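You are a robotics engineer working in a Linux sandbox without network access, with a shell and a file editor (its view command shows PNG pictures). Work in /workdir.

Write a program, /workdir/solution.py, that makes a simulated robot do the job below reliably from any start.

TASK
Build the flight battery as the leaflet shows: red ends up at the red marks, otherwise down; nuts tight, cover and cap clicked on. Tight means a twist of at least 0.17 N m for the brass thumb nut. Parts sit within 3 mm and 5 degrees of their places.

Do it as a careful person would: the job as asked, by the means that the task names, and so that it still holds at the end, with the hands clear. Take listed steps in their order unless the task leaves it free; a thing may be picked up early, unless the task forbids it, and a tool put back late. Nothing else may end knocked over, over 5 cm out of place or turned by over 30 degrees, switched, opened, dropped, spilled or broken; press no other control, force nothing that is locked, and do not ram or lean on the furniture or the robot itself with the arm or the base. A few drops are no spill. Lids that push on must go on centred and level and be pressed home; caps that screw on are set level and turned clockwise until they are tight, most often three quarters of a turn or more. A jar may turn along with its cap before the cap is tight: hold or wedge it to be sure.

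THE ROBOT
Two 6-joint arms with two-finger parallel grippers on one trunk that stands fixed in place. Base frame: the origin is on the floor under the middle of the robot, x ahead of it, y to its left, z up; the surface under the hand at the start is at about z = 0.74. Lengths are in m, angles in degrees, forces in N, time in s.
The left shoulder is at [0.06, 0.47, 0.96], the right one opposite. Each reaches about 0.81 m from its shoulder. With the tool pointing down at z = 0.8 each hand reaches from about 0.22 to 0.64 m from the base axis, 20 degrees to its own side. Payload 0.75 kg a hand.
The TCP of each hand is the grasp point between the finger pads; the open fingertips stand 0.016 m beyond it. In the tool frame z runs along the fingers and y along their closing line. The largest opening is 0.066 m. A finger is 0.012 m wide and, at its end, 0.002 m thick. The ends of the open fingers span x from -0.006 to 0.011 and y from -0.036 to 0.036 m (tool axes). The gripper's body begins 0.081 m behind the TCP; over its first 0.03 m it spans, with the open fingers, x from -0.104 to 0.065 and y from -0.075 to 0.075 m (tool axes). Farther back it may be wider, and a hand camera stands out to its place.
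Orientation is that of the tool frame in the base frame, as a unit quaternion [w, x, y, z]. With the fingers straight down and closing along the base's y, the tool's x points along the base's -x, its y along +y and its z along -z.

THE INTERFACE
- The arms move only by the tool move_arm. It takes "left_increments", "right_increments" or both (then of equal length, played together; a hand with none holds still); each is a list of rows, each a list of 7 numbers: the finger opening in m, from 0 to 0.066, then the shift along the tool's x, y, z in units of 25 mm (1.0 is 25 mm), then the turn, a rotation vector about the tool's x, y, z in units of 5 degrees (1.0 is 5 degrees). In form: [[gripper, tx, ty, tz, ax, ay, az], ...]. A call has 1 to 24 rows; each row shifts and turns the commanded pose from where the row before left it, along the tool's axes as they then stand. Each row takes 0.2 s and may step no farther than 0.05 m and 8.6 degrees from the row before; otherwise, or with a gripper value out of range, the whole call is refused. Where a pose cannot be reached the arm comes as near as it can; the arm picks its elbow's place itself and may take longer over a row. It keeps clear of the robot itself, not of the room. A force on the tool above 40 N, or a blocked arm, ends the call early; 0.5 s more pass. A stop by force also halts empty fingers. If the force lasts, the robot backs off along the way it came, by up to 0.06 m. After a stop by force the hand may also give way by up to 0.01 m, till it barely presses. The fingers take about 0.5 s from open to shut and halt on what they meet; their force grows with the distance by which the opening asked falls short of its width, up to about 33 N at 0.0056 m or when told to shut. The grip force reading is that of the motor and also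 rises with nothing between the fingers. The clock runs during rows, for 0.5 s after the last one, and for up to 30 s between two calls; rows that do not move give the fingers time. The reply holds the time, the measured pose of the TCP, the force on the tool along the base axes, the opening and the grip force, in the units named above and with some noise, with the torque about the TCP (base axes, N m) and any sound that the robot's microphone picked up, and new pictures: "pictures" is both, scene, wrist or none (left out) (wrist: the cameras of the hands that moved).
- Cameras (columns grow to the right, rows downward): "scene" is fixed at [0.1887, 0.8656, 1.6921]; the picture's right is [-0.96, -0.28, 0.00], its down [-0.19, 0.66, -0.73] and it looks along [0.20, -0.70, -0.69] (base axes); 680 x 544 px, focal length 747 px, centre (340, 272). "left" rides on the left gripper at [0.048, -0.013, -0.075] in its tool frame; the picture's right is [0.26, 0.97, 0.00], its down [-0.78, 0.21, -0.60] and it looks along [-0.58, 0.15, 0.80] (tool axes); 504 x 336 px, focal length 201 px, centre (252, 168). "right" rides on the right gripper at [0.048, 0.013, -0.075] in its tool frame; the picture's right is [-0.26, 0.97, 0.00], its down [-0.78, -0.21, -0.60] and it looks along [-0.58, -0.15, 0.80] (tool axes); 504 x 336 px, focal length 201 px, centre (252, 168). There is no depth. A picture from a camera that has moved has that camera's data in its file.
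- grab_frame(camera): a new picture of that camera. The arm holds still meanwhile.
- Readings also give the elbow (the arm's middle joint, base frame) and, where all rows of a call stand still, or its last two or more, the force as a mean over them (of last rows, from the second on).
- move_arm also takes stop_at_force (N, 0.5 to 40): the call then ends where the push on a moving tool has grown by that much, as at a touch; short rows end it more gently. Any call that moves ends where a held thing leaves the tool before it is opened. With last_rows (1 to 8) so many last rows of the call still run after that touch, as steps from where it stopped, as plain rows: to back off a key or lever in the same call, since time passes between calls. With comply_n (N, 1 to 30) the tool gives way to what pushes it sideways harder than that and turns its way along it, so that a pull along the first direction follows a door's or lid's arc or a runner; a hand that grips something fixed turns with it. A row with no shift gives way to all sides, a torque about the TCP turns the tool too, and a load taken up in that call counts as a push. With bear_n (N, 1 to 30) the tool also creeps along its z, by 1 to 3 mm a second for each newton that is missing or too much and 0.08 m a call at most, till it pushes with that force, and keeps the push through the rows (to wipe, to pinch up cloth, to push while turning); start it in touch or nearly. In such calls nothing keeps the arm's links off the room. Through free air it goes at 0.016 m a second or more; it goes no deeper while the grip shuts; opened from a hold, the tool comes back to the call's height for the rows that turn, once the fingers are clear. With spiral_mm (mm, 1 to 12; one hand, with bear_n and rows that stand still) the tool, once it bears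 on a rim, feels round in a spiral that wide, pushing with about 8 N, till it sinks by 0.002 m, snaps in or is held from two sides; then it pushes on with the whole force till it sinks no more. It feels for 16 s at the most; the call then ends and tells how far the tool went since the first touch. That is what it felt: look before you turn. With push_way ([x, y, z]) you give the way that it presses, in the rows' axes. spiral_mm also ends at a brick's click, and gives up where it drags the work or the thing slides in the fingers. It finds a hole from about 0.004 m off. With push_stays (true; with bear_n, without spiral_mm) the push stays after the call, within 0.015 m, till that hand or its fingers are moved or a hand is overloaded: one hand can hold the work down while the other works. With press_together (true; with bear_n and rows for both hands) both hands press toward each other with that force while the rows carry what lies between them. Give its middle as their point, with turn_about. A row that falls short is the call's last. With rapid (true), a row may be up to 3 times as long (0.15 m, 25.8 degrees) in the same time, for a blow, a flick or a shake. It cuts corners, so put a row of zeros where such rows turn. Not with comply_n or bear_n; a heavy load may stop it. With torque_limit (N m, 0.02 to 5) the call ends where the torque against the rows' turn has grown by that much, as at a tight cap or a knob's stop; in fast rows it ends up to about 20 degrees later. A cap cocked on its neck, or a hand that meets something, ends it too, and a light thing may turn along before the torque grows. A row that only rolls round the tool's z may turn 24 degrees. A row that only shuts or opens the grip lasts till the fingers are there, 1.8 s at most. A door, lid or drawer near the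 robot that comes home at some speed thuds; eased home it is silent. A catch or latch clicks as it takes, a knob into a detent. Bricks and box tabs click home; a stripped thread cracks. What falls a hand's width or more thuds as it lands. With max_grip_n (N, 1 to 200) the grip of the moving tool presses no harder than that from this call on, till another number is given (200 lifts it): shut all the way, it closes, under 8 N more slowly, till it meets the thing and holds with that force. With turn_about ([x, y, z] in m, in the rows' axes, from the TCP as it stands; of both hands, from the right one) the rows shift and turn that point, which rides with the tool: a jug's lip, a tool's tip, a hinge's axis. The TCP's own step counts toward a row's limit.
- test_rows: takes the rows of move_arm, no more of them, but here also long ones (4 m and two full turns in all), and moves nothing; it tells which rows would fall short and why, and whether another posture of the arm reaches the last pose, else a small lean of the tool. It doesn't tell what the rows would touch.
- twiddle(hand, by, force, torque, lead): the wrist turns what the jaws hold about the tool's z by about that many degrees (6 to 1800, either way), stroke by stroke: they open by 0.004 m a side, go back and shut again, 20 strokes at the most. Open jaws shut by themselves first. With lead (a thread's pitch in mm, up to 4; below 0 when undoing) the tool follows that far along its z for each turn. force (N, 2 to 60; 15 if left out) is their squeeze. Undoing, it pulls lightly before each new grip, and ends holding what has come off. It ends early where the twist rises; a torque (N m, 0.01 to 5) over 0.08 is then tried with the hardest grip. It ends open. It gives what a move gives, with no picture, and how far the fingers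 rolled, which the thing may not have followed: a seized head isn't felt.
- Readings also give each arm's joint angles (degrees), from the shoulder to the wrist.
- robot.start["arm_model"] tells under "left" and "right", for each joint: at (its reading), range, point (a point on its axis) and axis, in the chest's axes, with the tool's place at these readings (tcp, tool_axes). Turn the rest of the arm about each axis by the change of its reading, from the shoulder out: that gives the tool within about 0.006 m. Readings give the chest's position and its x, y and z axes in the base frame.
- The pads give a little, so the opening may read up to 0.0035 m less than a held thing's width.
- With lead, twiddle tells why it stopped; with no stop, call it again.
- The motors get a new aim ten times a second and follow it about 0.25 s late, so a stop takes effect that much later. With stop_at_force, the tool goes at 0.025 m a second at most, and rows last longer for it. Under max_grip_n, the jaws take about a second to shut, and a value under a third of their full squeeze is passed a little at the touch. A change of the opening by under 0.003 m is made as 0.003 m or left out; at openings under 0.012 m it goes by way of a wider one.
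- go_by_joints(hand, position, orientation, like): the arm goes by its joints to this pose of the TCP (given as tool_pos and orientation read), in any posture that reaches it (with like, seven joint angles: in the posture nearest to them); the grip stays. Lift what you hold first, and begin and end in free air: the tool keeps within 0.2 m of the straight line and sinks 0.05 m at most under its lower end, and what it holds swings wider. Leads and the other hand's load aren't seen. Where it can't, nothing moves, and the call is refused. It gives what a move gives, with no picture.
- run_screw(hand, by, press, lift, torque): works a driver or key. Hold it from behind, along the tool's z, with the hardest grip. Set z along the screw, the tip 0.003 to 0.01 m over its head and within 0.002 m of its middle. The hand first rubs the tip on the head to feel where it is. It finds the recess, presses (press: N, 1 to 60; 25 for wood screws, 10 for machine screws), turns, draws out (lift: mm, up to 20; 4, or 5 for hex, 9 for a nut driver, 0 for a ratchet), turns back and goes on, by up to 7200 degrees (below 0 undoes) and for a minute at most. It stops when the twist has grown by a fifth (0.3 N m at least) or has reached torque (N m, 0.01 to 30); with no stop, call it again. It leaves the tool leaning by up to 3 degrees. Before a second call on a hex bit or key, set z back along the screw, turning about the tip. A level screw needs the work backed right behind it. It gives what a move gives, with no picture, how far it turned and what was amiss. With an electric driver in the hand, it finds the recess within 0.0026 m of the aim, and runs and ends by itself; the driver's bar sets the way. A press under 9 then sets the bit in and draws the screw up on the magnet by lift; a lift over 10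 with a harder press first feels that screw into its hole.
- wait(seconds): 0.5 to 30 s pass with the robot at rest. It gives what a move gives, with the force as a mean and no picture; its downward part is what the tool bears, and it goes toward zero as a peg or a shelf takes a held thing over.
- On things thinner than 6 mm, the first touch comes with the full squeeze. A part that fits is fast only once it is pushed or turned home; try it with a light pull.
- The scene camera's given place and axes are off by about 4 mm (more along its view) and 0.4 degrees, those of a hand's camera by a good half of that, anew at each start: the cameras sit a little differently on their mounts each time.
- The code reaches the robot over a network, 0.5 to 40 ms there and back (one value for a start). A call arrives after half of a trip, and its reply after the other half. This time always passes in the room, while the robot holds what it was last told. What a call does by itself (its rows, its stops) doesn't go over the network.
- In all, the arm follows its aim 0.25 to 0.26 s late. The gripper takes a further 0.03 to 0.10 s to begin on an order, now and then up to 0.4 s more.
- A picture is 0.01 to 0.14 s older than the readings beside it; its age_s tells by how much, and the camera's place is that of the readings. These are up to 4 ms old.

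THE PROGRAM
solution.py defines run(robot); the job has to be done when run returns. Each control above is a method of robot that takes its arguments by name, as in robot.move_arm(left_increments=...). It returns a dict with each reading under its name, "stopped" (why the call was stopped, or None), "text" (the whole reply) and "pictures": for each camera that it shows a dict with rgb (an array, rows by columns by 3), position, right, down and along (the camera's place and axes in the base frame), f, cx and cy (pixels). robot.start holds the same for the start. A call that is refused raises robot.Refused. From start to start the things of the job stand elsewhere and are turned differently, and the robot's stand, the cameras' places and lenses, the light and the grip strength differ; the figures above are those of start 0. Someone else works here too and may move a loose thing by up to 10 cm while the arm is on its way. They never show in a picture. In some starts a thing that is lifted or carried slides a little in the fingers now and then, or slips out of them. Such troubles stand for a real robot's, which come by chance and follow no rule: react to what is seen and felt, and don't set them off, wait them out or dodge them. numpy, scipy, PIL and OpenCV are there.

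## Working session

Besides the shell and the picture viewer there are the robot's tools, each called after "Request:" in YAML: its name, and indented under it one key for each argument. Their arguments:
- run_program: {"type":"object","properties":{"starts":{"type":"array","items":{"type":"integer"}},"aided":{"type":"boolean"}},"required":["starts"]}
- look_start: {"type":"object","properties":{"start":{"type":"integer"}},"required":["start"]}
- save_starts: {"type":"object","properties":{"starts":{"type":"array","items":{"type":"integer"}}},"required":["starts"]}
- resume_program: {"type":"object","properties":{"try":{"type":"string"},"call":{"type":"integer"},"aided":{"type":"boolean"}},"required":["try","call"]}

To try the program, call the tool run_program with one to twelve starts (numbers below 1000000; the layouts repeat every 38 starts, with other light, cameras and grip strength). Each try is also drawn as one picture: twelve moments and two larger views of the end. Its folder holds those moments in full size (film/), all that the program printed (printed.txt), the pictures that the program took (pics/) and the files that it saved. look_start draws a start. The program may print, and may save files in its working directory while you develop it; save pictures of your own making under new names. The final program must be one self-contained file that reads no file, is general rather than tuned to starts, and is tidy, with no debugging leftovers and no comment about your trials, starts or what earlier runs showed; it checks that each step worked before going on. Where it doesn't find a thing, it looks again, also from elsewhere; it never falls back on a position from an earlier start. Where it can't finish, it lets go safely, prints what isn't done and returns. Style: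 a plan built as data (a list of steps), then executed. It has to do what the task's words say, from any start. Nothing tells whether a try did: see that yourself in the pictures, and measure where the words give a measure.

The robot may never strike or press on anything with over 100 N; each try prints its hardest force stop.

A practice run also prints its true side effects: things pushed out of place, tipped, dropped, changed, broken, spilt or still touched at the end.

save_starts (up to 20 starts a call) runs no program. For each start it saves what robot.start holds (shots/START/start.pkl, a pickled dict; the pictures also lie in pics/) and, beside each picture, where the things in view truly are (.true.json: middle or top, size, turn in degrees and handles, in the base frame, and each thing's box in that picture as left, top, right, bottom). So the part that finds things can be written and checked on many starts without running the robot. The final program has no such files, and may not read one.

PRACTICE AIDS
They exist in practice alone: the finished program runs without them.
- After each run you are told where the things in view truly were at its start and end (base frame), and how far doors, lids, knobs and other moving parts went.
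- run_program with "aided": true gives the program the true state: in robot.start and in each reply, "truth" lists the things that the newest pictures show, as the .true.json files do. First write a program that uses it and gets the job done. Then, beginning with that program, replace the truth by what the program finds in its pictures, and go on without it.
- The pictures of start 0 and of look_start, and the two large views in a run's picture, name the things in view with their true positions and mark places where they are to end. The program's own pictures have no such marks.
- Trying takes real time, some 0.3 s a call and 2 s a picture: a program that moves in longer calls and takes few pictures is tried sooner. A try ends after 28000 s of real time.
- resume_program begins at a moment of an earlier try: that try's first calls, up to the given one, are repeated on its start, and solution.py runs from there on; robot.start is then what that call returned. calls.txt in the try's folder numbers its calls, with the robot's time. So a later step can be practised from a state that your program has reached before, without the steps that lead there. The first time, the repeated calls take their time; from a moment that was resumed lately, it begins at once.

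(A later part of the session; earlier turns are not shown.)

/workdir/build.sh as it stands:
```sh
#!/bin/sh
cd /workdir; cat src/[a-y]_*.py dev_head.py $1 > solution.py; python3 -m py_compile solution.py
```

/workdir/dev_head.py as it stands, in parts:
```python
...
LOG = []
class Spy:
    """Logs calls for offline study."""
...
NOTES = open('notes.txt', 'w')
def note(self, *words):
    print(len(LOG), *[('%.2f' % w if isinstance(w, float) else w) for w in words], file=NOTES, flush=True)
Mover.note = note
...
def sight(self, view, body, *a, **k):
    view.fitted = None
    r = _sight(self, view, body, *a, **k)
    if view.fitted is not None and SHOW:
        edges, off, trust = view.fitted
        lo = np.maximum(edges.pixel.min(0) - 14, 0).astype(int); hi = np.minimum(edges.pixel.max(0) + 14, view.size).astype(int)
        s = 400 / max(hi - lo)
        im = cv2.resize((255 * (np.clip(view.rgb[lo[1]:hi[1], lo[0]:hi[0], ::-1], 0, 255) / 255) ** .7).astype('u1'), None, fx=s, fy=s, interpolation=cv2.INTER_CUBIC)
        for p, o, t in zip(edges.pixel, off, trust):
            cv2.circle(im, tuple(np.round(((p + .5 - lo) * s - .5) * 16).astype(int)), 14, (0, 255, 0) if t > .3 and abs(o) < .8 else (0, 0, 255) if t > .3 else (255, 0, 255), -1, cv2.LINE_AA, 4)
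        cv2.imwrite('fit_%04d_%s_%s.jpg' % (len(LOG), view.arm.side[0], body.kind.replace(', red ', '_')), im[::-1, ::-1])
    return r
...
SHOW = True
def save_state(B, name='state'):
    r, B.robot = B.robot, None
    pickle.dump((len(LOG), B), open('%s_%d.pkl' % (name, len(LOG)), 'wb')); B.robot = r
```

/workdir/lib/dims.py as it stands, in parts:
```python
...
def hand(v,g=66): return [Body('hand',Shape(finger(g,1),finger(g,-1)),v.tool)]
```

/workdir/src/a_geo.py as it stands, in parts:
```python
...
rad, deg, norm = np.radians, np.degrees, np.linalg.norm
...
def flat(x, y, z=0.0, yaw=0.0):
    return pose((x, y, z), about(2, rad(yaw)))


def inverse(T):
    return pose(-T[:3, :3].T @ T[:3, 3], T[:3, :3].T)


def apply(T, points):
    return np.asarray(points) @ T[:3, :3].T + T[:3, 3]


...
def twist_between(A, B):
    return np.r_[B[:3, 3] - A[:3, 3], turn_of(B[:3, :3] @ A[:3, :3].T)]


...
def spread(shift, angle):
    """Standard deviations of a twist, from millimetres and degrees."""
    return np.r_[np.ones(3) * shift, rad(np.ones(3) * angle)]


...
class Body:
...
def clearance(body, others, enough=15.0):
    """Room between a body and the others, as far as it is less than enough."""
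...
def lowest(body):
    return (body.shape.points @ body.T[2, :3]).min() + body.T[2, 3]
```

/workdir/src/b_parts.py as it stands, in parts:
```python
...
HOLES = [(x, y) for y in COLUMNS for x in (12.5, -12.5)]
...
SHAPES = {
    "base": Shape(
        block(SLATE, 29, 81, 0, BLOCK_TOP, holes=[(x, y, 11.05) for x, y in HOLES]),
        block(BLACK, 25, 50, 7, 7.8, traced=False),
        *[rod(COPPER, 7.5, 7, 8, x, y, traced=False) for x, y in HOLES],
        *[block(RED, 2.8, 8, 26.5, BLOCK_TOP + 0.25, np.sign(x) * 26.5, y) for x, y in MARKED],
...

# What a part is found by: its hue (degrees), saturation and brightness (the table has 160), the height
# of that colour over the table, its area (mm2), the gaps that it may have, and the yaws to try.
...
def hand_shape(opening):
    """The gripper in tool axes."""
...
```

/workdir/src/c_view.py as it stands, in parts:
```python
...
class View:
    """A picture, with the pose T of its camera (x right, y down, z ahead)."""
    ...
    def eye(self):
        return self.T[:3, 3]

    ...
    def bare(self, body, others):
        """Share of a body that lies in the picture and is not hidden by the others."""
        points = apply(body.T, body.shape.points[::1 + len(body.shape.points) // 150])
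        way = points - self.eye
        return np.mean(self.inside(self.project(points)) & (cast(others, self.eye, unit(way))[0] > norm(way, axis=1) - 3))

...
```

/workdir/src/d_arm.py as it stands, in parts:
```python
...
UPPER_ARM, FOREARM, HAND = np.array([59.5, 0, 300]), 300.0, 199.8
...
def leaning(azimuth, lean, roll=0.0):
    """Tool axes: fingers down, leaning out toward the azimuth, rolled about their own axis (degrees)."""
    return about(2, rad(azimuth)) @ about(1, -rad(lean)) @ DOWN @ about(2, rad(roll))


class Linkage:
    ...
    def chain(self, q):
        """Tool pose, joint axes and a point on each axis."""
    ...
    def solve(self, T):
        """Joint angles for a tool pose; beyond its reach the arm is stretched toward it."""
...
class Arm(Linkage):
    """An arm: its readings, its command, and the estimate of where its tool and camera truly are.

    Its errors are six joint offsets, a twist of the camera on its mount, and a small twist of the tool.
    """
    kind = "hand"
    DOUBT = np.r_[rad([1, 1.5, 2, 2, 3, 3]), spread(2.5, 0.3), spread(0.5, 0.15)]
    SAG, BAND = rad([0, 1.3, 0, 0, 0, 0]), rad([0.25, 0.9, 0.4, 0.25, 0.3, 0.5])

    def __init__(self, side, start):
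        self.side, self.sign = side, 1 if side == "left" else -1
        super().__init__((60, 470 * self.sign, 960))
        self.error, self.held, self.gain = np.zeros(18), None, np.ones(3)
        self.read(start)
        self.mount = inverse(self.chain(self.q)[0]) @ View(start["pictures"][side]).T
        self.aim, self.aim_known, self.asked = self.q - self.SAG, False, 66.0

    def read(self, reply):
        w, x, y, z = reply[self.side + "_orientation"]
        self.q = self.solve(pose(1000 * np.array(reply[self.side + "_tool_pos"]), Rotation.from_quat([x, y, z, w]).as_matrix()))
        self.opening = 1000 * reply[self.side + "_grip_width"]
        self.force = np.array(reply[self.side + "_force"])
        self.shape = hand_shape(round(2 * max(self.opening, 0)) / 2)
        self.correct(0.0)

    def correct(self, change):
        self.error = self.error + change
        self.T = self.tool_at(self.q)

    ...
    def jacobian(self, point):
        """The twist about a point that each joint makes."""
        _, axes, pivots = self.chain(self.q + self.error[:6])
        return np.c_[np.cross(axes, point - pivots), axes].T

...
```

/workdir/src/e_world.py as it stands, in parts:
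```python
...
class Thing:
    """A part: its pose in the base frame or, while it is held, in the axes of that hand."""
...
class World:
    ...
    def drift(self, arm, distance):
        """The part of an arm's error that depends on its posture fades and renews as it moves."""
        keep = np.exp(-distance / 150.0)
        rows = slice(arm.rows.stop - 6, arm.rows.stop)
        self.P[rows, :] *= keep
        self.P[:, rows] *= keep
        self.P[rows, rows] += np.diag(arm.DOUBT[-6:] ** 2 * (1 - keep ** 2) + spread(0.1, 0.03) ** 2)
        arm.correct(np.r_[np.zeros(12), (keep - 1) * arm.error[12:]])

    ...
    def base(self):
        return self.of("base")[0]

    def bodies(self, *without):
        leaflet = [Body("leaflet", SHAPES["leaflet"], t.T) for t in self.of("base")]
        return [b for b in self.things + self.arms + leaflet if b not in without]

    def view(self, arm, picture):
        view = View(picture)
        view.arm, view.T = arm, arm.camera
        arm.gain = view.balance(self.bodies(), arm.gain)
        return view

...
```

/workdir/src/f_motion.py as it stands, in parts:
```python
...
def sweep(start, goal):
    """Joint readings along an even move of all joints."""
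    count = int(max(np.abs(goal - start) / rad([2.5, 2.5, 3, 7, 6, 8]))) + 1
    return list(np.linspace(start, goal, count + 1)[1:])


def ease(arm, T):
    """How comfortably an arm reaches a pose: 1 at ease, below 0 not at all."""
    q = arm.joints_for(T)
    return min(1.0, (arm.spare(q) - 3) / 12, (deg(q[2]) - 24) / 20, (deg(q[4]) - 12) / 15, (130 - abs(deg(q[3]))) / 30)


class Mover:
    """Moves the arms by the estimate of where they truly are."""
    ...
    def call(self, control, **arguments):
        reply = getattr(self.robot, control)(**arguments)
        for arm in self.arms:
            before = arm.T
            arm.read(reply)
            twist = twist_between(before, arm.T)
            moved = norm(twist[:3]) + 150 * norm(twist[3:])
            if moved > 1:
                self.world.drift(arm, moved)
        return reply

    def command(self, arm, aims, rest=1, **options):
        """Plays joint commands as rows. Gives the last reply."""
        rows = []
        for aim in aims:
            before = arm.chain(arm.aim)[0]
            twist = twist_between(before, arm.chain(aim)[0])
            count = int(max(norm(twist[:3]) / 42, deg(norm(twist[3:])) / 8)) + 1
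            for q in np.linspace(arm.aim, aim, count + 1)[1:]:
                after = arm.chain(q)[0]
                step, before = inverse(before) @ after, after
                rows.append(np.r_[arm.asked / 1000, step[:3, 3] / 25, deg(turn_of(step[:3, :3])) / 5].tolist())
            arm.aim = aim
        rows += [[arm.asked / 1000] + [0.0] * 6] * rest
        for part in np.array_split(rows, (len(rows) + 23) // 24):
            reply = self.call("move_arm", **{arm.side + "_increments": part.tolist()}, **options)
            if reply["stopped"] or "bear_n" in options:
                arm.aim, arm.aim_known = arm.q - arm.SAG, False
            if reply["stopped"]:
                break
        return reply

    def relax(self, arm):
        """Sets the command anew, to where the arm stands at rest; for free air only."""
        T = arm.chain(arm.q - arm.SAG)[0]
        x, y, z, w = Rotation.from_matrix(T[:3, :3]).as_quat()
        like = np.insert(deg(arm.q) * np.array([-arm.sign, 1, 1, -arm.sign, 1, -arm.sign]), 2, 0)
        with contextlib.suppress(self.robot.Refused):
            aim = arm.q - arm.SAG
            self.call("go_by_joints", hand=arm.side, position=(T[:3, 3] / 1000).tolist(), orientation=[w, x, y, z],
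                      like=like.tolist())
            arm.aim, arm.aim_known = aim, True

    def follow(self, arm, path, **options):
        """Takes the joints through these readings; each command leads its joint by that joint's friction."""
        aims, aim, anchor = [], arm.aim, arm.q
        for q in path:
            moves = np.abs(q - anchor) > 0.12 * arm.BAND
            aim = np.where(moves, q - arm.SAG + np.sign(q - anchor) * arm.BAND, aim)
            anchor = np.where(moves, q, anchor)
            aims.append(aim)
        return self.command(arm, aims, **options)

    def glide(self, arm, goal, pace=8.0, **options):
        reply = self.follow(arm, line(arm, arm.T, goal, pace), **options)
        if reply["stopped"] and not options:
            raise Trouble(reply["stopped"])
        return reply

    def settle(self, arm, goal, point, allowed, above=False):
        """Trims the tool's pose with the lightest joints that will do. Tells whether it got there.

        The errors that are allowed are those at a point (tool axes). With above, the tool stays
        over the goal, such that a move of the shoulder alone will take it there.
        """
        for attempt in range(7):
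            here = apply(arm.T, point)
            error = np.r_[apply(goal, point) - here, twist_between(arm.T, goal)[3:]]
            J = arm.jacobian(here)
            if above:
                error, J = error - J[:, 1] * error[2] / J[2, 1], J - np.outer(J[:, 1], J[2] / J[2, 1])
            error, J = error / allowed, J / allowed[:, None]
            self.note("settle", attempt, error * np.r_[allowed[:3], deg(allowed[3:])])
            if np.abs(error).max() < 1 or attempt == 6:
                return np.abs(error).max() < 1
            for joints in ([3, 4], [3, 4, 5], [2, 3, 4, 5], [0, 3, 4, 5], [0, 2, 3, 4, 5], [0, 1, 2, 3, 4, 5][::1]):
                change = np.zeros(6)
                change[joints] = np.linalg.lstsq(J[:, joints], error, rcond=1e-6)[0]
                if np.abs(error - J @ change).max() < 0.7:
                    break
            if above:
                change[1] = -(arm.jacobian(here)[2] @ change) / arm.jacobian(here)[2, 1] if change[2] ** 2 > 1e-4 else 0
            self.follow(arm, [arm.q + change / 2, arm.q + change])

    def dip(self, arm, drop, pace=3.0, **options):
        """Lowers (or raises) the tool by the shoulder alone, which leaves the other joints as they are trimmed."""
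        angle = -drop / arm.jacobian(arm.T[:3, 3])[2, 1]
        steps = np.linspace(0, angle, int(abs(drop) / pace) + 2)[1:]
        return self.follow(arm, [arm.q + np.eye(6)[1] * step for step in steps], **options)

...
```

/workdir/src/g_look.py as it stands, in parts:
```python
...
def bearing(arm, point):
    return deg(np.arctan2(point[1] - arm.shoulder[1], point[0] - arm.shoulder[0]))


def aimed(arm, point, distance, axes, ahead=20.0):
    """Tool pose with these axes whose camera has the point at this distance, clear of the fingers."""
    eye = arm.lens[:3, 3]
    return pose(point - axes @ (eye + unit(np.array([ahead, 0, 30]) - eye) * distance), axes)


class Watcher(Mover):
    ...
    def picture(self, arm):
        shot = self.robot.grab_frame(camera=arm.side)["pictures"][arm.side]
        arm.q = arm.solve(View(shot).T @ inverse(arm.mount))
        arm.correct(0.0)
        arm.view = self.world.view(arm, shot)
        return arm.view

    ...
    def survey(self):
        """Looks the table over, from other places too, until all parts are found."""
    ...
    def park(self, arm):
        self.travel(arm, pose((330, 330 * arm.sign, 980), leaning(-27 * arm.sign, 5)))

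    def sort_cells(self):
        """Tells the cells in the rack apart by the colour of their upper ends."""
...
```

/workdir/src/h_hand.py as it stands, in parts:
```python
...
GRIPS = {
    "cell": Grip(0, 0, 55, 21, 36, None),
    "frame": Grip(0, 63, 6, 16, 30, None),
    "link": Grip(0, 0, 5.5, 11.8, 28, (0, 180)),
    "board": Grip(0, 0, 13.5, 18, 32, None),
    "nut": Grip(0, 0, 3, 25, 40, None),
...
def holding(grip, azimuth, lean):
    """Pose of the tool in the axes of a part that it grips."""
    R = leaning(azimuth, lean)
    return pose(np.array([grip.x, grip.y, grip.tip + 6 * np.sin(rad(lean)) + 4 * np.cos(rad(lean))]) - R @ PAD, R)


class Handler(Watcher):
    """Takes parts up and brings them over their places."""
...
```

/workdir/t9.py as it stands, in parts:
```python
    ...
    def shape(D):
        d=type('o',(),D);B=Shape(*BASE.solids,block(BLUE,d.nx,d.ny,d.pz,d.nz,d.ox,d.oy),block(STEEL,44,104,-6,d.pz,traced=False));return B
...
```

```bash
cd /workdir && cat $(ls -d runs/*_start0 | tail -1)/notes.txt; wc -l src/*
```

```text
7 z1 15.70 [ 0.04  1.27  0.11 -0.36 -0.01  0.43] [-0.3  0.1 -0.1]
8 z1 16.40 [ 0.04  1.27  0.31 -0.36 -0.01  0.43] [-0.4  0.1 -1.1]
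9 z1 17.10 [ 0.04  1.27  0.31 -0.36  0.09  0.43] [-0.7  0.5 -1.8]
10 z1 17.80 [ 0.04  1.27  0.31 -0.36  0.09  0.43] [-0.7  0.5 -2. ]
11 z1 18.50 [ 0.04  1.27  0.31 -0.36  0.19  0.43] [-0.8  0.5 -2.1]
12 z1 19.20 [ 0.04  1.27  0.31 -0.36  0.19  0.43] [-0.8  0.5 -2.2]
13 z1 19.90 [ 0.04  1.27  0.31 -0.36  0.19  0.43] [-0.8  0.5 -2.3]
14 z5 21.40 [ 0.04  1.27  0.31 -0.36  0.19  0.43] [-1.   0.5 -2.6]
15 z5 23.00 [ 0.04  1.27  0.41 -0.36  0.19  0.43] [-1.   0.5 -2.8]
16 z5 24.50 [ 0.04  1.27  0.41 -0.36  0.19  0.43] [-1.1  0.5 -3. ]
17 z5 26.00 [ 0.04  1.27  0.41 -0.36  0.19  0.43] [-1.1  0.5 -3.1]
18 z5 27.50 [ 0.04  1.27  0.41 -0.36  0.19  0.43] [-1.2  0.3 -3.3]
19 gj 28.20 [ 0.04  1.27  0.41 -0.36  0.19  0.43] [-1.2  0.3 -3.3]
20 gj 28.90 [ 0.04  1.27  0.41 -0.36  0.19  0.43] [-1.2  0.4 -3.4]
21 gj 29.60 [ 0.04  1.27  0.41 -0.36  0.19  0.43] [-1.2  0.4 -3.5]
22 gj 30.30 [ 0.04  1.27  0.41 -0.36  0.19  0.43] [-1.2  0.4 -3.5]
23 gj 31.10 [ 0.04  1.27  0.41 -0.36  0.19  0.43] [-1.3  0.4 -3.6]
24 gj 31.80 [ 0.04  1.27  0.51 -0.36  0.19  0.43] [-1.3  0.4 -3.6]
25 tiny 32.50 [ 0.04  1.27  0.51 -0.36  0.19  0.43] [-1.3  0.4 -3.7]
26 tiny 33.20 [ 0.04  1.27  0.51 -0.36  0.29  0.43] [-1.4  0.4 -3.8]
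27 tiny 33.90 [ 0.04  1.27  0.41 -0.36  0.29  0.43] [-1.4  0.4 -3.8]
28 tiny 34.60 [ 0.04  1.27  0.41 -0.36  0.29  0.43] [-1.4  0.4 -3.8]
29 tiny 35.30 [ 0.04  1.27  0.41 -0.36  0.29  0.43] [-1.4  0.4 -3.8]
30 tiny 36.00 [ 0.04  1.27  0.41 -0.36  0.29  0.43] [-1.4  0.4 -3.8]
31 tiny 36.80 [ 0.04  1.27  0.41 -0.36  0.29  0.43] [-1.4  0.4 -3.8]
32 tiny 37.50 [ 0.04  1.27  0.41 -0.36  0.29  0.43] [-1.4  0.3 -3.8]
33 pm 38.40 [ 0.04  1.27  0.41 -0.36  0.29  0.43] [-1.3  0.4 -3.8]
34 pm 39.30 [ 0.04  1.27  0.81 -0.46  0.09  0.43] [-2.   0.6 -6.3]
35 pm 40.20 [ 0.04  1.27  0.81 -0.46  0.09  0.43] [-2.1  0.7 -6.6]
36 pm 41.10 [ 0.04  1.27  0.81 -0.46  0.09  0.43] [-2.1  0.7 -6.5]
37 pm 42.00 [ 0.04  1.27  0.81 -0.46  0.19  0.43] [-2.1  0.7 -6.5]
38 pm 42.90 [ 0.04  1.27  0.81 -0.46  0.29  0.43] [-2.3  0.7 -6.8]
39 pm 43.80 [ 0.04  1.27  0.71 -0.46  0.29  0.43] [-2.3  0.7 -6.6]
40 pm 44.80 [ 0.04  1.27  0.71 -0.46  0.39  0.43] [-2.4  0.8 -6.7]
43 z1 47.70 [ 0.01  1.23  0.27 -0.03  0.1  -0.05] [-0.1 -0.1 -1.1]
44 z1 48.40 [ 0.01  1.23  0.27 -0.03  0.1  -0.05] [-0.1  0.  -1.2]
45 z1 49.10 [ 0.01  1.23  0.27 -0.03  0.1  -0.05] [-0.2 -0.  -1.4]
46 z1 49.90 [ 0.01  1.23  0.27 -0.03  0.1  -0.05] [-0.2 -0.  -1.5]
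47 z1 50.60 [ 0.01  1.23  0.27 -0.03  0.1  -0.05] [-0.3 -0.  -1.6]
48 z1 51.30 [ 0.01  1.23  0.37 -0.03  0.1  -0.05] [-0.1 -0.  -1.6]
49 z1 52.00 [ 0.01  1.23  0.37 -0.03  0.1  -0.05] [-0.1 -0.  -1.7]
50 z5 53.50 [ 0.01  1.23  0.37 -0.03  0.1  -0.05] [-0.2  0.1 -1.9]
51 z5 55.00 [ 0.01  1.23  0.37 -0.03  0.1  -0.05] [-0.2  0.1 -2.1]
52 z5 56.50 [ 0.01  1.23  0.47 -0.03  0.1  -0.05] [-0.3  0.3 -2.4]
53 z5 58.00 [ 0.01  1.23  0.47 -0.03  0.1  -0.05] [-0.3  0.3 -2.6]
54 z5 59.50 [ 0.01  1.23  0.47 -0.03  0.1  -0.05] [-0.4  0.3 -2.8]
55 gj 60.20 [ 0.01  1.23  0.47 -0.03  0.1  -0.05] [-0.4  0.3 -2.8]
56 gj 61.00 [ 0.01  1.23  0.47 -0.03  0.1  -0.05] [-0.4  0.4 -2.9]
57 gj 61.70 [ 0.01  1.23  0.47 -0.03  0.1  -0.05] [-0.4  0.5 -2.9]
58 gj 62.40 [ 0.01  1.23  0.47 -0.03  0.1   0.05] [-0.4  0.5 -2.9]
59 gj 63.10 [ 0.01  1.23  0.47 -0.03  0.1   0.05] [-0.4  0.5 -3. ]
60 gj 63.80 [ 0.01  1.23  0.47 -0.03  0.1   0.05] [-0.4  0.5 -3. ]
61 tiny 64.50 [ 0.01  1.23  0.47 -0.03  0.1   0.05] [-0.5  0.5 -3.1]
62 tiny 65.20 [ 0.01  1.23  0.57 -0.03  0.1   0.05] [-0.5  0.5 -3.1]
63 tiny 66.00 [ 0.01  1.23  0.57 -0.03  0.1   0.05] [-0.5  0.5 -3.2]
64 tiny 66.70 [ 0.01  1.23  0.57 -0.03  0.1   0.05] [-0.5  0.5 -3.2]
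65 tiny 67.40 [ 0.01  1.23  0.57 -0.03  0.1   0.05] [-0.5  0.5 -3.3]
66 tiny 68.10 [ 0.01  1.23  0.57 -0.03  0.1   0.05] [-0.5  0.5 -3.3]
67 tiny 68.80 [ 0.01  1.23  0.57 -0.03  0.1   0.05] [-0.6  0.5 -3.4]
68 tiny 69.50 [ 0.01  1.23  0.57 -0.03  0.1   0.05] [-0.7  0.4 -3.4]
69 pm 70.40 [ 0.01  1.23  0.67 -0.03 -0.    0.05] [-0.7  0.4 -3.9]
70 pm 71.30 [ 0.01  1.23  0.67 -0.03 -0.    0.05] [-0.9  0.3 -4.1]
71 pm 72.20 [ 0.01  1.23  0.67 -0.03 -0.    0.05] [-0.9  0.4 -4.2]
72 pm 73.20 [ 0.01  1.23  0.67 -0.03 -0.    0.05] [-0.9  0.4 -4.2]
73 pm 74.10 [ 0.01  1.23  0.47 -0.03  0.3   0.05] [-0.9  0.7 -3.2]
74 pm 75.00 [ 0.01  1.23  0.47 -0.03  0.2   0.05] [-0.6  0.6 -2.9]
75 pm 75.90 [ 0.01  1.23  0.57 -0.03  0.1   0.05] [-0.7  0.6 -3.5]
76 pm 76.80 [ 0.01  1.23  0.77 -0.03 -0.    0.05] [-0.8  0.6 -4.4]
  227 src/a_geo.py
   85 src/b_parts.py
  240 src/c_view.py
  107 src/d_arm.py
  159 src/e_world.py
  172 src/f_motion.py
  124 src/g_look.py
  132 src/h_hand.py
 1246 total
```

```bash
cd /workdir && cat > ex.py <<'E'
def run(robot):
    global BENCH
    BENCH = B = Handler(Spy(robot)); A=B.left
    B.park(A)
    for posture in ([25,48,48,-5,22,10],):
        q=rad(np.array(posture)*[-A.sign,1,1,1,1,1]); B.follow(A,sweep(A.q,q)); B.relax(A); aim=A.aim.copy();T0=A.T
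        def show(n,o):
            tau=A.jacobian(A.T[:3,3]).T@np.r_[np.array(o['left_force'])/1000,o['left_wrist_torque']]
            B.note(n,o['time_s'],np.delete(o['left_joint angles'],2)*[-1,1,1,-1,1,-1]-deg(A.aim),tau)
        def gj(q):
            T=A.chain(q)[0];x,y,z,w=Rotation.from_matrix(T[:3,:3]).as_quat();A.aim=q
            return B.call('go_by_joints',hand='left',position=(T[:3,3]/1000).tolist(),orientation=[w,x,y,z])
        e=rad(np.eye(6))
        for i in range(10): show('sh',B.command(A,[A.aim+e[1]*.3*(-1)**i],rest=0))
        for i in range(8): show('sh4',B.command(A,[A.aim+e[1]*.15*k*(-1)**i for k in range(1,5)],rest=0))
        for i in range(8): show('roll',B.command(A,[A.aim+e[5]*3*(-1)**i],rest=0))
        for i in range(8): show('gsh',gj(A.aim+e[1]*.3*(-1)**i))
        for i in range(8): show('gq3',gj(A.aim+e[3]*.3))
        for i in range(8): show('q3',B.command(A,[A.aim-e[3]*.3],rest=0))
        for i in range(8): show('q4',B.command(A,[A.aim+e[4]*.1],rest=0))
    print(robot.test_rows(left_increments=[[.066,0,.1,0,0,0,0]]))
E
./build.sh ex.py
```

```text
(no output)
```

Request:
run_program:
  starts: [0]

```text
start 0: the program ran to its end; ended at 62 s after 65 calls; force stops 0; side effects: none; picture: runs/015_start0/film.png
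truly, at the start (base frame, m): round cell middle [0.47, 0.285, 0.781], turned 112.0 degrees; round cell middle [0.517, 0.304, 0.781], turned 112.0 degrees; round cell middle [0.489, 0.239, 0.781], turned 112.0 degrees; round cell middle [0.536, 0.257, 0.781], turned 112.0 degrees; round cell middle [0.508, 0.192, 0.781], turned 112.0 degrees; round cell middle [0.554, 0.211, 0.781], turned 112.0 degrees; round cell middle [0.527, 0.146, 0.781], turned 112.0 degrees; round cell middle [0.573, 0.165, 0.781], turned 112.0 degrees; link frame middle [0.654, 0.259, 0.748], turned -97.0 degrees; copper link middle [0.441, -0.114, 0.746], turned -103.0 degrees; copper link middle [0.456, -0.213, 0.746], turned -78.0 degrees; copper link middle [0.357, -0.18, 0.746], turned -128.0 degrees; copper link middle [0.404, -0.354, 0.746], turned -99.0 degrees; balance board middle [0.557, -0.256, 0.756], turned -85.0 degrees; brass thumb nut middle [0.487, -0.383, 0.747], turned -71.0 degrees; brass thumb nut middle [0.612, -0.416, 0.747], turned -109.0 degrees
truly, at the end (base frame, m): round cell middle [0.47, 0.285, 0.781], turned 112.0 degrees; round cell middle [0.517, 0.304, 0.781], turned 112.0 degrees; round cell middle [0.489, 0.239, 0.781], turned 112.0 degrees; round cell middle [0.536, 0.257, 0.781], turned 112.0 degrees; round cell middle [0.508, 0.192, 0.781], turned 112.0 degrees; round cell middle [0.554, 0.211, 0.781], turned 112.0 degrees; round cell middle [0.527, 0.146, 0.781], turned 112.0 degrees; round cell middle [0.573, 0.165, 0.781], turned 112.0 degrees; link frame middle [0.654, 0.259, 0.748], turned -97.0 degrees; copper link middle [0.441, -0.114, 0.746], turned -103.0 degrees; copper link middle [0.456, -0.213, 0.746], turned -78.0 degrees;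 copper link middle [0.357, -0.18, 0.746], turned -128.0 degrees; copper link middle [0.404, -0.354, 0.746], turned -99.0 degrees; balance board middle [0.557, -0.256, 0.756], turned -85.0 degrees; brass thumb nut middle [0.487, -0.383, 0.747], turned -71.0 degrees; brass thumb nut middle [0.612, -0.416, 0.747], turned -109.0 degrees
{'stopped': None, 'text': 'every row is in reach', 'every row is in reach': '', 'pictures': {}}
```

```bash
cd /workdir && cat $(ls -d runs/*_start0 | tail -1)/notes.txt
```

```text
7 sh 15.70 [ 0.07  0.93  0.4  -0.66 -0.01  0.62] [-0.33 -1.19 -0.88 -0.03 -0.41  0.  ]
8 sh 16.40 [ 0.07  1.23  0.4  -0.66  0.69  0.72] [-0.12  0.78  1.3  -0.07  0.66 -0.07]
9 sh 17.10 [ 0.07  1.03  0.4  -0.66  0.29  0.62] [ 0.24 -1.35 -1.85 -0.02 -0.9  -0.03]
10 sh 17.80 [ 0.07  1.33  0.4  -0.76  0.79  0.72] [-1.15  1.06  2.48 -0.18  1.45 -0.07]
11 sh 18.50 [ 0.07  1.03  0.4  -0.66  0.29  0.62] [ 0.64 -1.86 -1.37 -0.02 -0.49 -0.06]
12 sh 19.20 [ 0.07  1.33  0.4  -0.66  0.69  0.72] [-0.44  1.    2.22 -0.11  1.27 -0.08]
13 sh 19.90 [ 0.07  1.03  0.4  -0.56  0.39  0.72] [-0.09 -1.19 -0.89 -0.07 -0.28 -0.05]
14 sh 20.60 [ 0.07  1.33  0.4  -0.66  0.49  0.72] [ 0.17  0.37 -0.08 -0.05 -0.19 -0.06]
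15 sh 21.40 [ 0.07  1.03  0.4  -0.56  0.29  0.62] [ 0.37 -1.52 -1.46 -0.01 -0.61 -0.02]
16 sh 22.10 [ 0.07  1.33  0.4  -0.46  0.69  0.72] [0.09 0.98 1.87 0.05 0.99 0.02]
17 sh4 23.40 [ 0.07  0.73  0.6  -0.46  0.09  0.72] [ 0.26 -1.38  0.09  0.05  0.29  0.02]
18 sh4 24.70 [ 0.07  1.33  0.5  -0.66  0.59  0.72] [-0.75  0.17  1.25 -0.12  0.84 -0.06]
19 sh4 26.00 [ 0.07  0.93  0.5  -0.86  0.39  0.82] [-0.85  0.22  2.5  -0.03  1.62  0.01]
20 sh4 27.30 [ 0.07  1.53  0.3   0.74  0.59 -0.58] [ 0.4   0.05 -0.32  0.05 -0.15  0.03]
21 sh4 28.60 [ 0.07  0.93  0.4  -0.36  0.29  0.52] [-0.12 -0.85  0.55 -0.04  0.52 -0.03]
22 sh4 29.90 [ 0.07  1.53  0.4  -0.26  0.69  0.52] [ 0.01 -0.13 -0.1   0.02 -0.07  0.02]
23 sh4 31.20 [ 0.07  0.93  0.4  -0.46  0.29  0.52] [-0.3  -0.9  -0.64 -0.01 -0.34  0.02]
24 sh4 32.60 [ 0.07  1.53  0.3  -0.36  0.79  0.62] [ 0.68  0.7   1.04 -0.04  0.64 -0.13]
25 roll 33.50 [ 0.07  1.53  0.3   0.24  0.49 -0.58] [-0.51  0.59  0.53 -0.07  0.19 -0.03]
26 roll 34.40 [ 0.07  1.53  0.3  -0.26  0.59  0.52] [-0.13  0.28 -0.36 -0.01 -0.23  0.02]
27 roll 35.10 [ 0.07  1.53  0.4   0.24  0.19 -0.08] [ 0.86 -0.12 -1.42  0.01 -0.95 -0.07]
28 roll 35.80 [ 0.07  1.53  0.6  -0.06  0.09  0.42] [ 0.45 -0.24 -2.17  0.08 -1.36  0.07]
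29 roll 36.50 [ 0.07  1.53  0.6  -0.66  0.29  0.32] [ 0.02 -0.14 -1.27 -0.05 -0.75 -0.04]
30 roll 37.20 [ 0.07  1.53  0.6  -0.06  0.29  0.32] [ 0.47  1.11  0.26  0.08 -0.03  0.04]
31 roll 37.90 [ 0.07  1.53  0.6   0.34  0.39 -0.78] [-0.24  0.95  0.99 -0.21  0.43 -0.19]
32 roll 38.60 [0.07 1.53 0.6  0.24 0.59 0.42] [0.16 1.51 2.2  0.12 1.13 0.09]
33 gsh 39.40 [ 0.07  1.23  0.6  -0.36  0.29  0.42] [-0.79 -0.31 -0.66 -0.13 -0.29 -0.05]
34 gsh 40.10 [ 0.07  1.53  0.6  -0.36  0.49  0.42] [-0.44  0.6   0.88 -0.11  0.41 -0.08]
35 gsh 40.80 [ 0.07  1.23  0.6  -0.36  0.09  0.42] [ 0.03 -1.21 -2.21 -0.03 -1.17 -0.01]
36 gsh 41.50 [ 0.07  1.53  0.6  -0.36  0.59  0.42] [-0.41  1.13  2.18 -0.08  1.2  -0.07]
37 gsh 42.30 [ 0.07  1.23  0.6  -0.46  0.29  0.52] [-0.72 -0.28 -0.51 -0.11 -0.18 -0.04]
38 gsh 43.00 [ 0.07  1.53  0.6  -0.36  0.59  0.52] [-0.33  1.12  2.06 -0.07  1.12 -0.05]
39 gsh 43.70 [ 0.07  1.23  0.6  -0.46  0.19  0.52] [-0.66 -0.53 -0.96 -0.12 -0.43 -0.04]
40 gsh 44.40 [ 0.07  1.53  0.5  -0.36  0.59  0.62] [ 0.98  1.51  2.05  0.06  1.   -0.05]
41 gq3 45.10 [ 0.07  1.53  0.5  -0.56  0.59  0.62] [-0.14  0.14  0.8  -0.08  0.55 -0.06]
42 gq3 45.90 [ 0.07  1.53  0.5  -0.86  0.59  0.62] [ 0.11  1.01  1.39 -0.08  0.77 -0.1 ]
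43 gq3 46.60 [ 0.07  1.53  0.5  -0.16  0.39  0.52] [ 0.28  0.11 -0.81  0.   -0.49 -0.01]
44 gq3 47.30 [ 0.07  1.53  0.5  -0.36  0.39  0.52] [-0.02 -0.11 -0.59  0.01 -0.32  0.02]
45 gq3 48.00 [ 0.07  1.53  0.7  -0.66 -0.01  0.52] [-0.05 -0.3  -2.16 -0.13 -1.33 -0.1 ]
46 gq3 48.80 [ 0.07  1.53  0.7  -0.36  0.19  0.52] [ 0.49  1.21  1.43  0.01  0.67 -0.05]
47 gq3 49.50 [ 0.07  1.53  0.7  -0.46  0.19  0.52] [0.12 0.92 0.48 0.03 0.12 0.02]
48 gq3 50.20 [ 0.07  1.43  0.7  -0.56  0.19  0.52] [-0.59  1.22  1.42 -0.08  0.71 -0.02]
49 q3 50.90 [ 0.07  1.43  0.7  -0.26  0.19  0.52] [-0.04  0.68  1.05 -0.01  0.54 -0.03]
50 q3 51.60 [ 0.07  1.43  0.7  -0.66  0.19  0.72] [-0.51  0.32 -0.63 -0.08 -0.4  -0.03]
51 q3 52.30 [ 0.07  1.43  0.7  -0.36  0.19  0.72] [ 0.11  0.29 -0.32 -0.06 -0.23 -0.06]
52 q3 53.00 [ 0.07  1.43  0.7   0.44  0.19 -0.38] [ 0.67  0.36 -0.68  0.12 -0.44  0.06]
53 q3 53.80 [ 0.07  1.43  0.7   0.94  0.09 -0.48] [ 0.81  0.55 -0.49  0.11 -0.37  0.04]
54 q3 54.50 [ 0.07  1.43  0.7   1.04  0.09 -0.48] [-0.02  0.72  1.06  0.16  0.57  0.16]
55 q3 55.20 [-0.03  1.43  0.7   0.84  0.59 -0.48] [0.28 1.86 2.04 0.2  0.96 0.15]
56 q3 55.90 [-0.03  1.43  0.7   0.34  0.19 -0.48] [-0.67  0.18 -0.62 -0.06 -0.36  0.01]
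57 q4 56.60 [-0.03  1.43  0.7   0.24  0.09 -0.48] [-0.28 -0.19 -0.88 -0.03 -0.47 -0.02]
58 q4 57.30 [-0.03  1.43  0.7   0.24 -0.11 -0.48] [-0.33 -0.05 -0.99 -0.07 -0.55 -0.03]
59 q4 58.00 [-0.03  1.43  0.7  -0.46  0.39  0.42] [-0.73  0.39  0.93 -0.06  0.5  -0.01]
60 q4 58.70 [-0.03  1.43  0.7  -0.46  0.29  0.42] [ 0.73  1.55  1.87  0.    0.92 -0.09]
61 q4 59.50 [-0.03  1.43  0.7  -0.46  0.19  0.42] [-0.46  0.04 -0.66 -0.08 -0.39 -0.04]
62 q4 60.20 [-0.03  1.43  0.7  -0.46  0.09  0.42] [-0.25  0.25 -0.51 -0.08 -0.34 -0.05]
63 q4 60.90 [-0.03  1.43  0.7  -0.46  0.09  0.52] [-0.79  0.65  0.76 -0.05  0.34  0.01]
64 q4 61.60 [-0.03  1.43  0.7  -0.46 -0.01  0.52] [-0.22  0.7   0.57  0.04  0.21  0.05]
```

```bash
cd /workdir && tail -3 runs/011_start0/calls.txt; cat > solution.py <<'E'
import numpy as np
from scipy.spatial.transform import Rotation
def run(robot):
    o=robot.wait(seconds=.5);w,x,y,z=o['left_orientation'];R=Rotation.from_quat([x,y,z,w]).as_matrix();print(o['left_tool_pos'],o['time_s'])
    o=robot.move_arm(left_increments=[[0,0,0,0,0,0,0]]*2,bear_n=4,spiral_mm=5,push_way=list(-R[2]),pictures='wrist')
    print('\n'.join(l for l in o['text'].split('\n') if not l.startswith(('right','chest'))), o['stopped'])
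    try: print(open('/workdir/build.sh').read()[:20])
    except Exception as e: print(e)
E
```

```text
140 189.7 s move_arm
141 189.7 s grab_frame
142 189.8 s grab_frame
```

Request:
resume_program:
  try: "011_start0"
  call: 140

```text
start 0: the program ran to its end; ended at 207 s after 2 calls; force stops 0; side effects: pack cell4 is still touched; picture: runs/016_start0/film.png
truly, at the start (base frame, m): round cell middle [0.47, 0.285, 0.781], turned 112.0 degrees; round cell middle [0.517, 0.304, 0.781], turned 112.0 degrees; round cell middle [0.489, 0.239, 0.781], turned 112.0 degrees; round cell middle [0.536, 0.257, 0.781], turned 112.0 degrees; round cell middle [0.508, 0.192, 0.781], turned 112.0 degrees; round cell middle [0.554, 0.211, 0.781], turned 112.0 degrees; round cell middle [0.527, 0.146, 0.781], turned 112.0 degrees; round cell middle [0.573, 0.165, 0.781], turned 112.0 degrees; link frame middle [0.654, 0.259, 0.748], turned -97.0 degrees; copper link middle [0.441, -0.114, 0.746], turned -103.0 degrees; copper link middle [0.456, -0.213, 0.746], turned -78.0 degrees; copper link middle [0.357, -0.18, 0.746], turned -128.0 degrees; copper link middle [0.404, -0.354, 0.746], turned -99.0 degrees; balance board middle [0.557, -0.256, 0.756], turned -85.0 degrees; brass thumb nut middle [0.487, -0.383, 0.747], turned -71.0 degrees; brass thumb nut middle [0.612, -0.416, 0.747], turned -109.0 degrees
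truly, at the end (base frame, m): round cell middle [0.588, -0.069, 0.786], turned 148.0 degrees; round cell middle [0.517, 0.304, 0.781], turned 112.0 degrees; round cell middle [0.564, -0.068, 0.786], turned 146.0 degrees; round cell middle [0.536, 0.257, 0.781], turned 112.0 degrees; round cell middle [0.591, -0.046, 0.817], turned 42.0 degrees; round cell middle [0.554, 0.211, 0.781], turned 112.0 degrees; round cell middle [0.527, 0.146, 0.781], turned 112.0 degrees; round cell middle [0.573, 0.165, 0.781], turned 112.0 degrees; link frame middle [0.654, 0.259, 0.748], turned -97.0 degrees; copper link middle [0.456, -0.213, 0.746], turned -78.0 degrees; copper link middle [0.357, -0.18, 0.746], turned -128.0 degrees; copper link middle [0.404, -0.354, 0.746], turned -99.0 degrees; balance board middle [0.557, -0.256, 0.756], turned -85.0 degrees; brass thumb nut middle [0.487, -0.383, 0.747], turned -71.0 degrees; brass thumb nut middle [0.612, -0.416, 0.747], turned -109.0 degrees; battery cover middle [0.659, -0.237, 0.78], turned -89.0 degrees
[0.5748, -0.0504, 0.8551] 190.7
time_s: 207.4
left_tool_pos: [0.5776, -0.0507, 0.8546]
left_orientation: [0.424, 0.319, 0.84, -0.11]
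left_force: [8.3, -8.1, 6.2]
left_mean force: [-1.09, 1.48, 6.89]
left_wrist_torque: [0.04, 0.01, -0.05]
left_grip_width: 0.0195
left_finger_force: 33.0
left_joint angles: [47.9, 60.5, 0.0, 44.7, -23.5, 25.5, 23.0]
left_elbow: [0.255, 0.2551, 1.0561]
left joints allow a turn about the tool's z of: [200.0, -150.0]
the left tool went since the first touch: [0.0027, -0.0003, -0.0006] None
#!/bin/sh
cd /workdi
```

```bash
cd /workdir && python3 - <<'E'
s=open('src/d_arm.py').read()
s=s.replace('''    SAG, BAND = rad([0, 1.3, 0, 0, 0, 0]), rad([0.25, 0.9, 0.4, 0.25, 0.3, 0.5])
''','')
s=s.replace("self.q - self.SAG, False","self.neutral(self.q)[0], False")
s=s.replace('''    def correct(self, change):''','''    def neutral(self, q):
        """The command that holds the joints at q against their sag, and the play that friction leaves each."""
        T = self.chain(q)[0]
        out, lean = norm((apply(T, (0, 0, -HAND)) - self.shoulder)[:2]), norm(T[:2, 2])
        load = 0.0 if self.held is None else WEIGHTS.get(self.held.kind.split(",")[0], 0.0)
        sag = rad([0, 0.0027 * out + 0.2 * load, 0.55 + 0.2 * load, 0, (0.28 + 0.3 * load) * lean, 0])
        return q - sag, rad([0.28, 0.0016 * out, 0.3, 0.12, 0.15, 0.4])

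    def correct(self, change):''')
open('src/d_arm.py','w').write(s)
s=open('src/b_parts.py').read()
s=s.replace("# What a part is found by","WEIGHTS = {\"cell\": 0.7, \"cover\": 1.0}\n\n# What a part is found by")
open('src/b_parts.py','w').write(s)

s=open('src/f_motion.py').read()
s=s.replace("arm.aim, arm.aim_known = arm.q - arm.SAG, False","arm.aim, arm.aim_known = arm.neutral(arm.q)[0], False")
s=s.replace("        T = arm.chain(arm.q - arm.SAG)[0]\n","        aim = arm.neutral(arm.q)[0]\n        T = arm.chain(aim)[0]\n").replace("            aim = arm.q - arm.SAG\n","")
s=s.replace('''            moves = np.abs(q - anchor) > 0.12 * arm.BAND
            aim = np.where(moves, q - arm.SAG + np.sign(q - anchor) * arm.BAND, aim)
''','''            still, play = arm.neutral(q)
            moves = np.abs(q - anchor) > 0.12 * play
            aim = np.where(moves, still + np.sign(q - anchor) * play, aim)
''')
s=s.replace('''            moved = norm(twist[:3]) + 150 * norm(twist[3:])
            if moved > 1:
                self.world.drift(arm, moved)
''','''            self.world.drift(arm, 0.5 + norm(twist[:3]) + 150 * norm(twist[3:]))
''')
s=s.replace('''    def glide(self''','''    def jog(self, arm, change):
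        """Moves joints by small angles, taking up whatever play they have left in that direction."""
        still, play = arm.neutral(arm.q)
        way = np.sign(change)
        taken = np.clip(0.75 * play - way * (arm.aim - still), 0, 1.5 * play)
        return self.command(arm, [arm.aim + way * taken + change * share for share in (0.5, 1)])

    def glide(self''')
a=s.index("    def settle(");b=s.index("    def dip(")
s=s[:a]+'''    def settle(self, arm, goal, point, allowed, above=False, tries=4):
        """Trims the tool's pose with the lightest joints that will do. Tells whether it got there.

        The errors that are allowed are those at a point (tool axes). With above, the tool stays
        over the goal, such that a move of the shoulder alone will take it there.
        """
        for attempt in range(tries + 1):
            here = apply(arm.T, point)
            error = np.r_[apply(goal, point) - here, twist_between(arm.T, goal)[3:]]
            J = full = arm.jacobian(here)
            self.note("settle", attempt, error[2], end=" ")
            if above:
                error, J = error - J[:, 1] * error[2] / J[2, 1], J - np.outer(J[:, 1], J[2] / J[2, 1])
            self.note(np.r_[error[:3], deg(error[3:])])
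            error, J = error / allowed, J / allowed[:, None]
            if np.abs(error).max() < 1 or attempt == tries:
                return np.abs(error).max() < 1
            for joints in ([3, 4, 5], [2, 3, 4, 5], [0, 3, 4, 5], [0, 2, 3, 4, 5], [0, 1, 2, 3, 4, 5]):
                change = np.zeros(6)
                change[joints] = np.linalg.lstsq(J[:, joints], error, rcond=1e-6)[0]
                if np.abs(error - J @ change).max() < 0.7:
                    break
            if above:
                change[1] = -(full[2] @ change) / full[2, 1] * (abs(full[2] @ change) > 4)
            self.jog(arm, 0.85 * change)

'''+s[b:]
s=s.replace("def note(self, *words):","def note(self, *words, **k):")
open('src/f_motion.py','w').write(s)
s=open('src/e_world.py').read()
s=s.replace(" * (1 - keep ** 2) + spread(0.1, 0.03) ** 2)"," * (1 - keep ** 2))")
open('src/e_world.py','w').write(s)

s=open('src/g_look.py').read()
s=s.replace('''        arm.q = arm.solve(View(shot).T @ inverse(arm.mount))
        arm.correct(0.0)
''','')
open('src/g_look.py','w').write(s)

s=open('dev_head.py').read()
s=s[:s.index("def save_state")]
s=s.replace("def note(self, *words):\n    print(len(LOG), ","def note(self, *words, **k):\n    print(len(LOG) + FIRST, ").replace("flush=True)","flush=True, **k)").replace("% (len(LOG), view","% (len(LOG) + FIRST, view")
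s+='''FIRST = 0
def save_state(B, tag=''):
    W = B.world
    arms = [{k: v for k, v in a.__dict__.items() if k not in ('shape', 'held', 'view')} for a in B.arms]
    things = [dict({k: v for k, v in t.__dict__.items() if k not in ('shape', 'hand')}, hand=t.hand and t.hand.side) for t in W.things]
    extra = {k: v for k, v in B.__dict__.items() if k not in ('robot', 'left', 'right', 'arms', 'world')}
    pickle.dump(dict(P=W.P, arms=arms, things=things, extra=extra, calls=len(LOG) + FIRST), open('state_%d.pkl' % (len(LOG) + FIRST), 'wb'))
    B.note('STATE', tag)
def load_state(cls, robot, run, call):
    global FIRST
    import glob, re
    d = pickle.load(open(glob.glob('/workdir/runs/%s_start*/state_%d.pkl' % (run, call))[0], 'rb')); FIRST = d['calls']
    st = int(glob.glob('/workdir/runs/%s_start*/state_%d.pkl' % (run, call))[0].split('_start')[1].split('/')[0])
    robot.start = pickle.load(open('/workdir/shots/%d/start.pkl' % (st % 38), 'rb'))
    B = cls(robot); W = B.world; W.P = d['P']; B.__dict__.update(d['extra'])
    for a, s in zip(B.arms, d['arms']):
        a.__dict__.update(s); a.shape = hand_shape(round(2 * a.opening) / 2); a.view = View(robot.start['pictures'][a.side]); a.view.arm = a
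    for s in d['things']:
        t = Thing(s['kind'], s['rest']); t.__dict__.update(s); t.hand = s['hand'] and getattr(B, s['hand'])
        if t.hand: t.hand.held = t
        W.things.append(t); W.members.append(t)
    return B
'''
open('dev_head.py','w').write(s)
open('lib/replay.py','w').write('''exec(open('/workdir/lib/dev.py').read())
os.makedirs('/tmp/dev',exist_ok=True);os.chdir('/tmp/dev');exec(open('/workdir/dev_head.py').read());os.chdir('/workdir');SHOW=False
Mover.note=lambda s,*w,**k:print(*[('%.2f' % x if isinstance(x, float) else x) for x in w],**k)
class Fake:
    class Refused(Exception): pass
    def __init__(s,f=None):
        if f: s.start,s.log=pickle.load(open(f,'rb'))
        s.i=0
    def __getattr__(s,name):
        def f(**k):
            l=s.log[s.i];s.i+=1;assert l['name']==name,(s.i,name,l['name']);return l['o']
        return f
''')
E
cat > t.py <<'E'
exec(open('lib/replay.py').read())
R=Fake('runs/011_start0/log.pkl');B=Handler(R);B.survey();B.sort_cells();W=B.world
hands = [Body('hand', hand_shape(30), W.base.T @ flat(x, y, z) @ holding(GRIPS['cell'], -45, 35)) for x, y in HOLES[:2] + HOLES[-2:] for z in (25, 60)]
body=Body('cell', SHAPES['cell'], W.base.T @ flat(0, 0, 25));observer=B.right
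point=apply(body.T, body.shape.middle);others=W.bodies(*B.arms)+hands;view=copy.copy(observer.view)
for swing, lean, distance in itertools.product(range(-60, 61, 30), (25, 45, 55), (150,200,  290)):
    T = aimed(observer, point, distance, leaning(bearing(observer, point) + swing, lean), 27);hand = Body("hand", observer.shape, T);view.T = T @ observer.lens
    if ease(observer,T)>0: print(swing,lean,distance,round(ease(observer,T),2),T[:3,3],round(lowest(hand)),round(clearance(hand,others,22),1),view.bare(body,others+[hand]).round(2),view.bare(body,[hand]).round(2))
E
python3 t.py | tail -30
```

```text
cell, red down 0.00 True 0.71
cell, red up 0.95 True 0.88
cell, red up 0.88 True 0.74
cell, red up 0.97 True 0.92
-30 25 200 0.09 [536.93 -24.26 921.92] 903 -29.4 0.0 1.0
-30 25 290 0.58 [484.96 -22.68 995.38] 977 -10.6 0.0 1.0
-30 45 150 1.0 [541.77 -29.56 872.41] 854 -28.4 0.52 1.0
-30 45 200 1.0 [500.84 -30.9  901.1 ] 883 -12.6 0.3 1.0
-30 45 290 1.0 [427.18 -33.3  952.75] 934 6.4 0.27 1.0
-30 55 150 1.0 [531.23 -31.5  865.02] 848 -22.2 0.52 1.0
-30 55 200 1.0 [486.01 -33.62 886.24] 869 -1.5 0.48 1.0
-30 55 290 1.0 [404.61 -37.45 924.45] 907 19.6 0.45 1.0
0 25 150 0.5 [566.12 -32.12 881.1 ] 862 -30.8 0.0 1.0
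0 25 200 1.0 [540.68 -45.79 921.92] 903 -25.2 0.0 1.0
0 25 290 1.0 [494.88 -70.4  995.38] 977 -0.2 0.0 1.0
0 45 150 0.48 [547.52 -47.96 872.41] 854 -16.0 0.2 1.0
0 45 200 0.36 [512.75 -69.58 901.1 ] 883 -2.8 0.2 1.0
0 45 290 0.42 [ 450.15 -108.5   952.75] 934 17.3 0.2 1.0
30 25 200 0.76 [554.69 -62.57 921.92] 903 -15.5 0.0 1.0
30 25 290 1.0 [ 527.34 -106.78  995.38] 977 1.1 0.02 1.0
30 45 150 1.0 [561.7  -61.02 872.41] 854 -21.9 0.2 1.0
30 45 200 1.0 [542.39 -97.13 901.1 ] 883 -1.7 0.18 1.0
30 45 290 1.0 [ 507.65 -162.13  952.75] 934 22 0.18 1.0
30 55 150 1.0 [558.11 -71.12 865.02] 848 -3.3 0.2 1.0
30 55 200 1.0 [ 537.34 -111.34  886.24] 869 7.9 0.18 1.0
30 55 290 1.0 [ 499.96 -183.75  924.45] 907 22 0.16 1.0
60 45 200 0.29 [ 581.85 -106.17  901.1 ] 883 2.2 0.29 1.0
60 45 290 0.84 [ 584.25 -179.83  952.75] 934 22 0.27 1.0
60 55 200 0.38 [ 584.57 -121.    886.24] 869 19.1 0.34 1.0
60 55 290 1.0 [ 588.4  -202.4   924.45] 907 22 0.29 1.0
```

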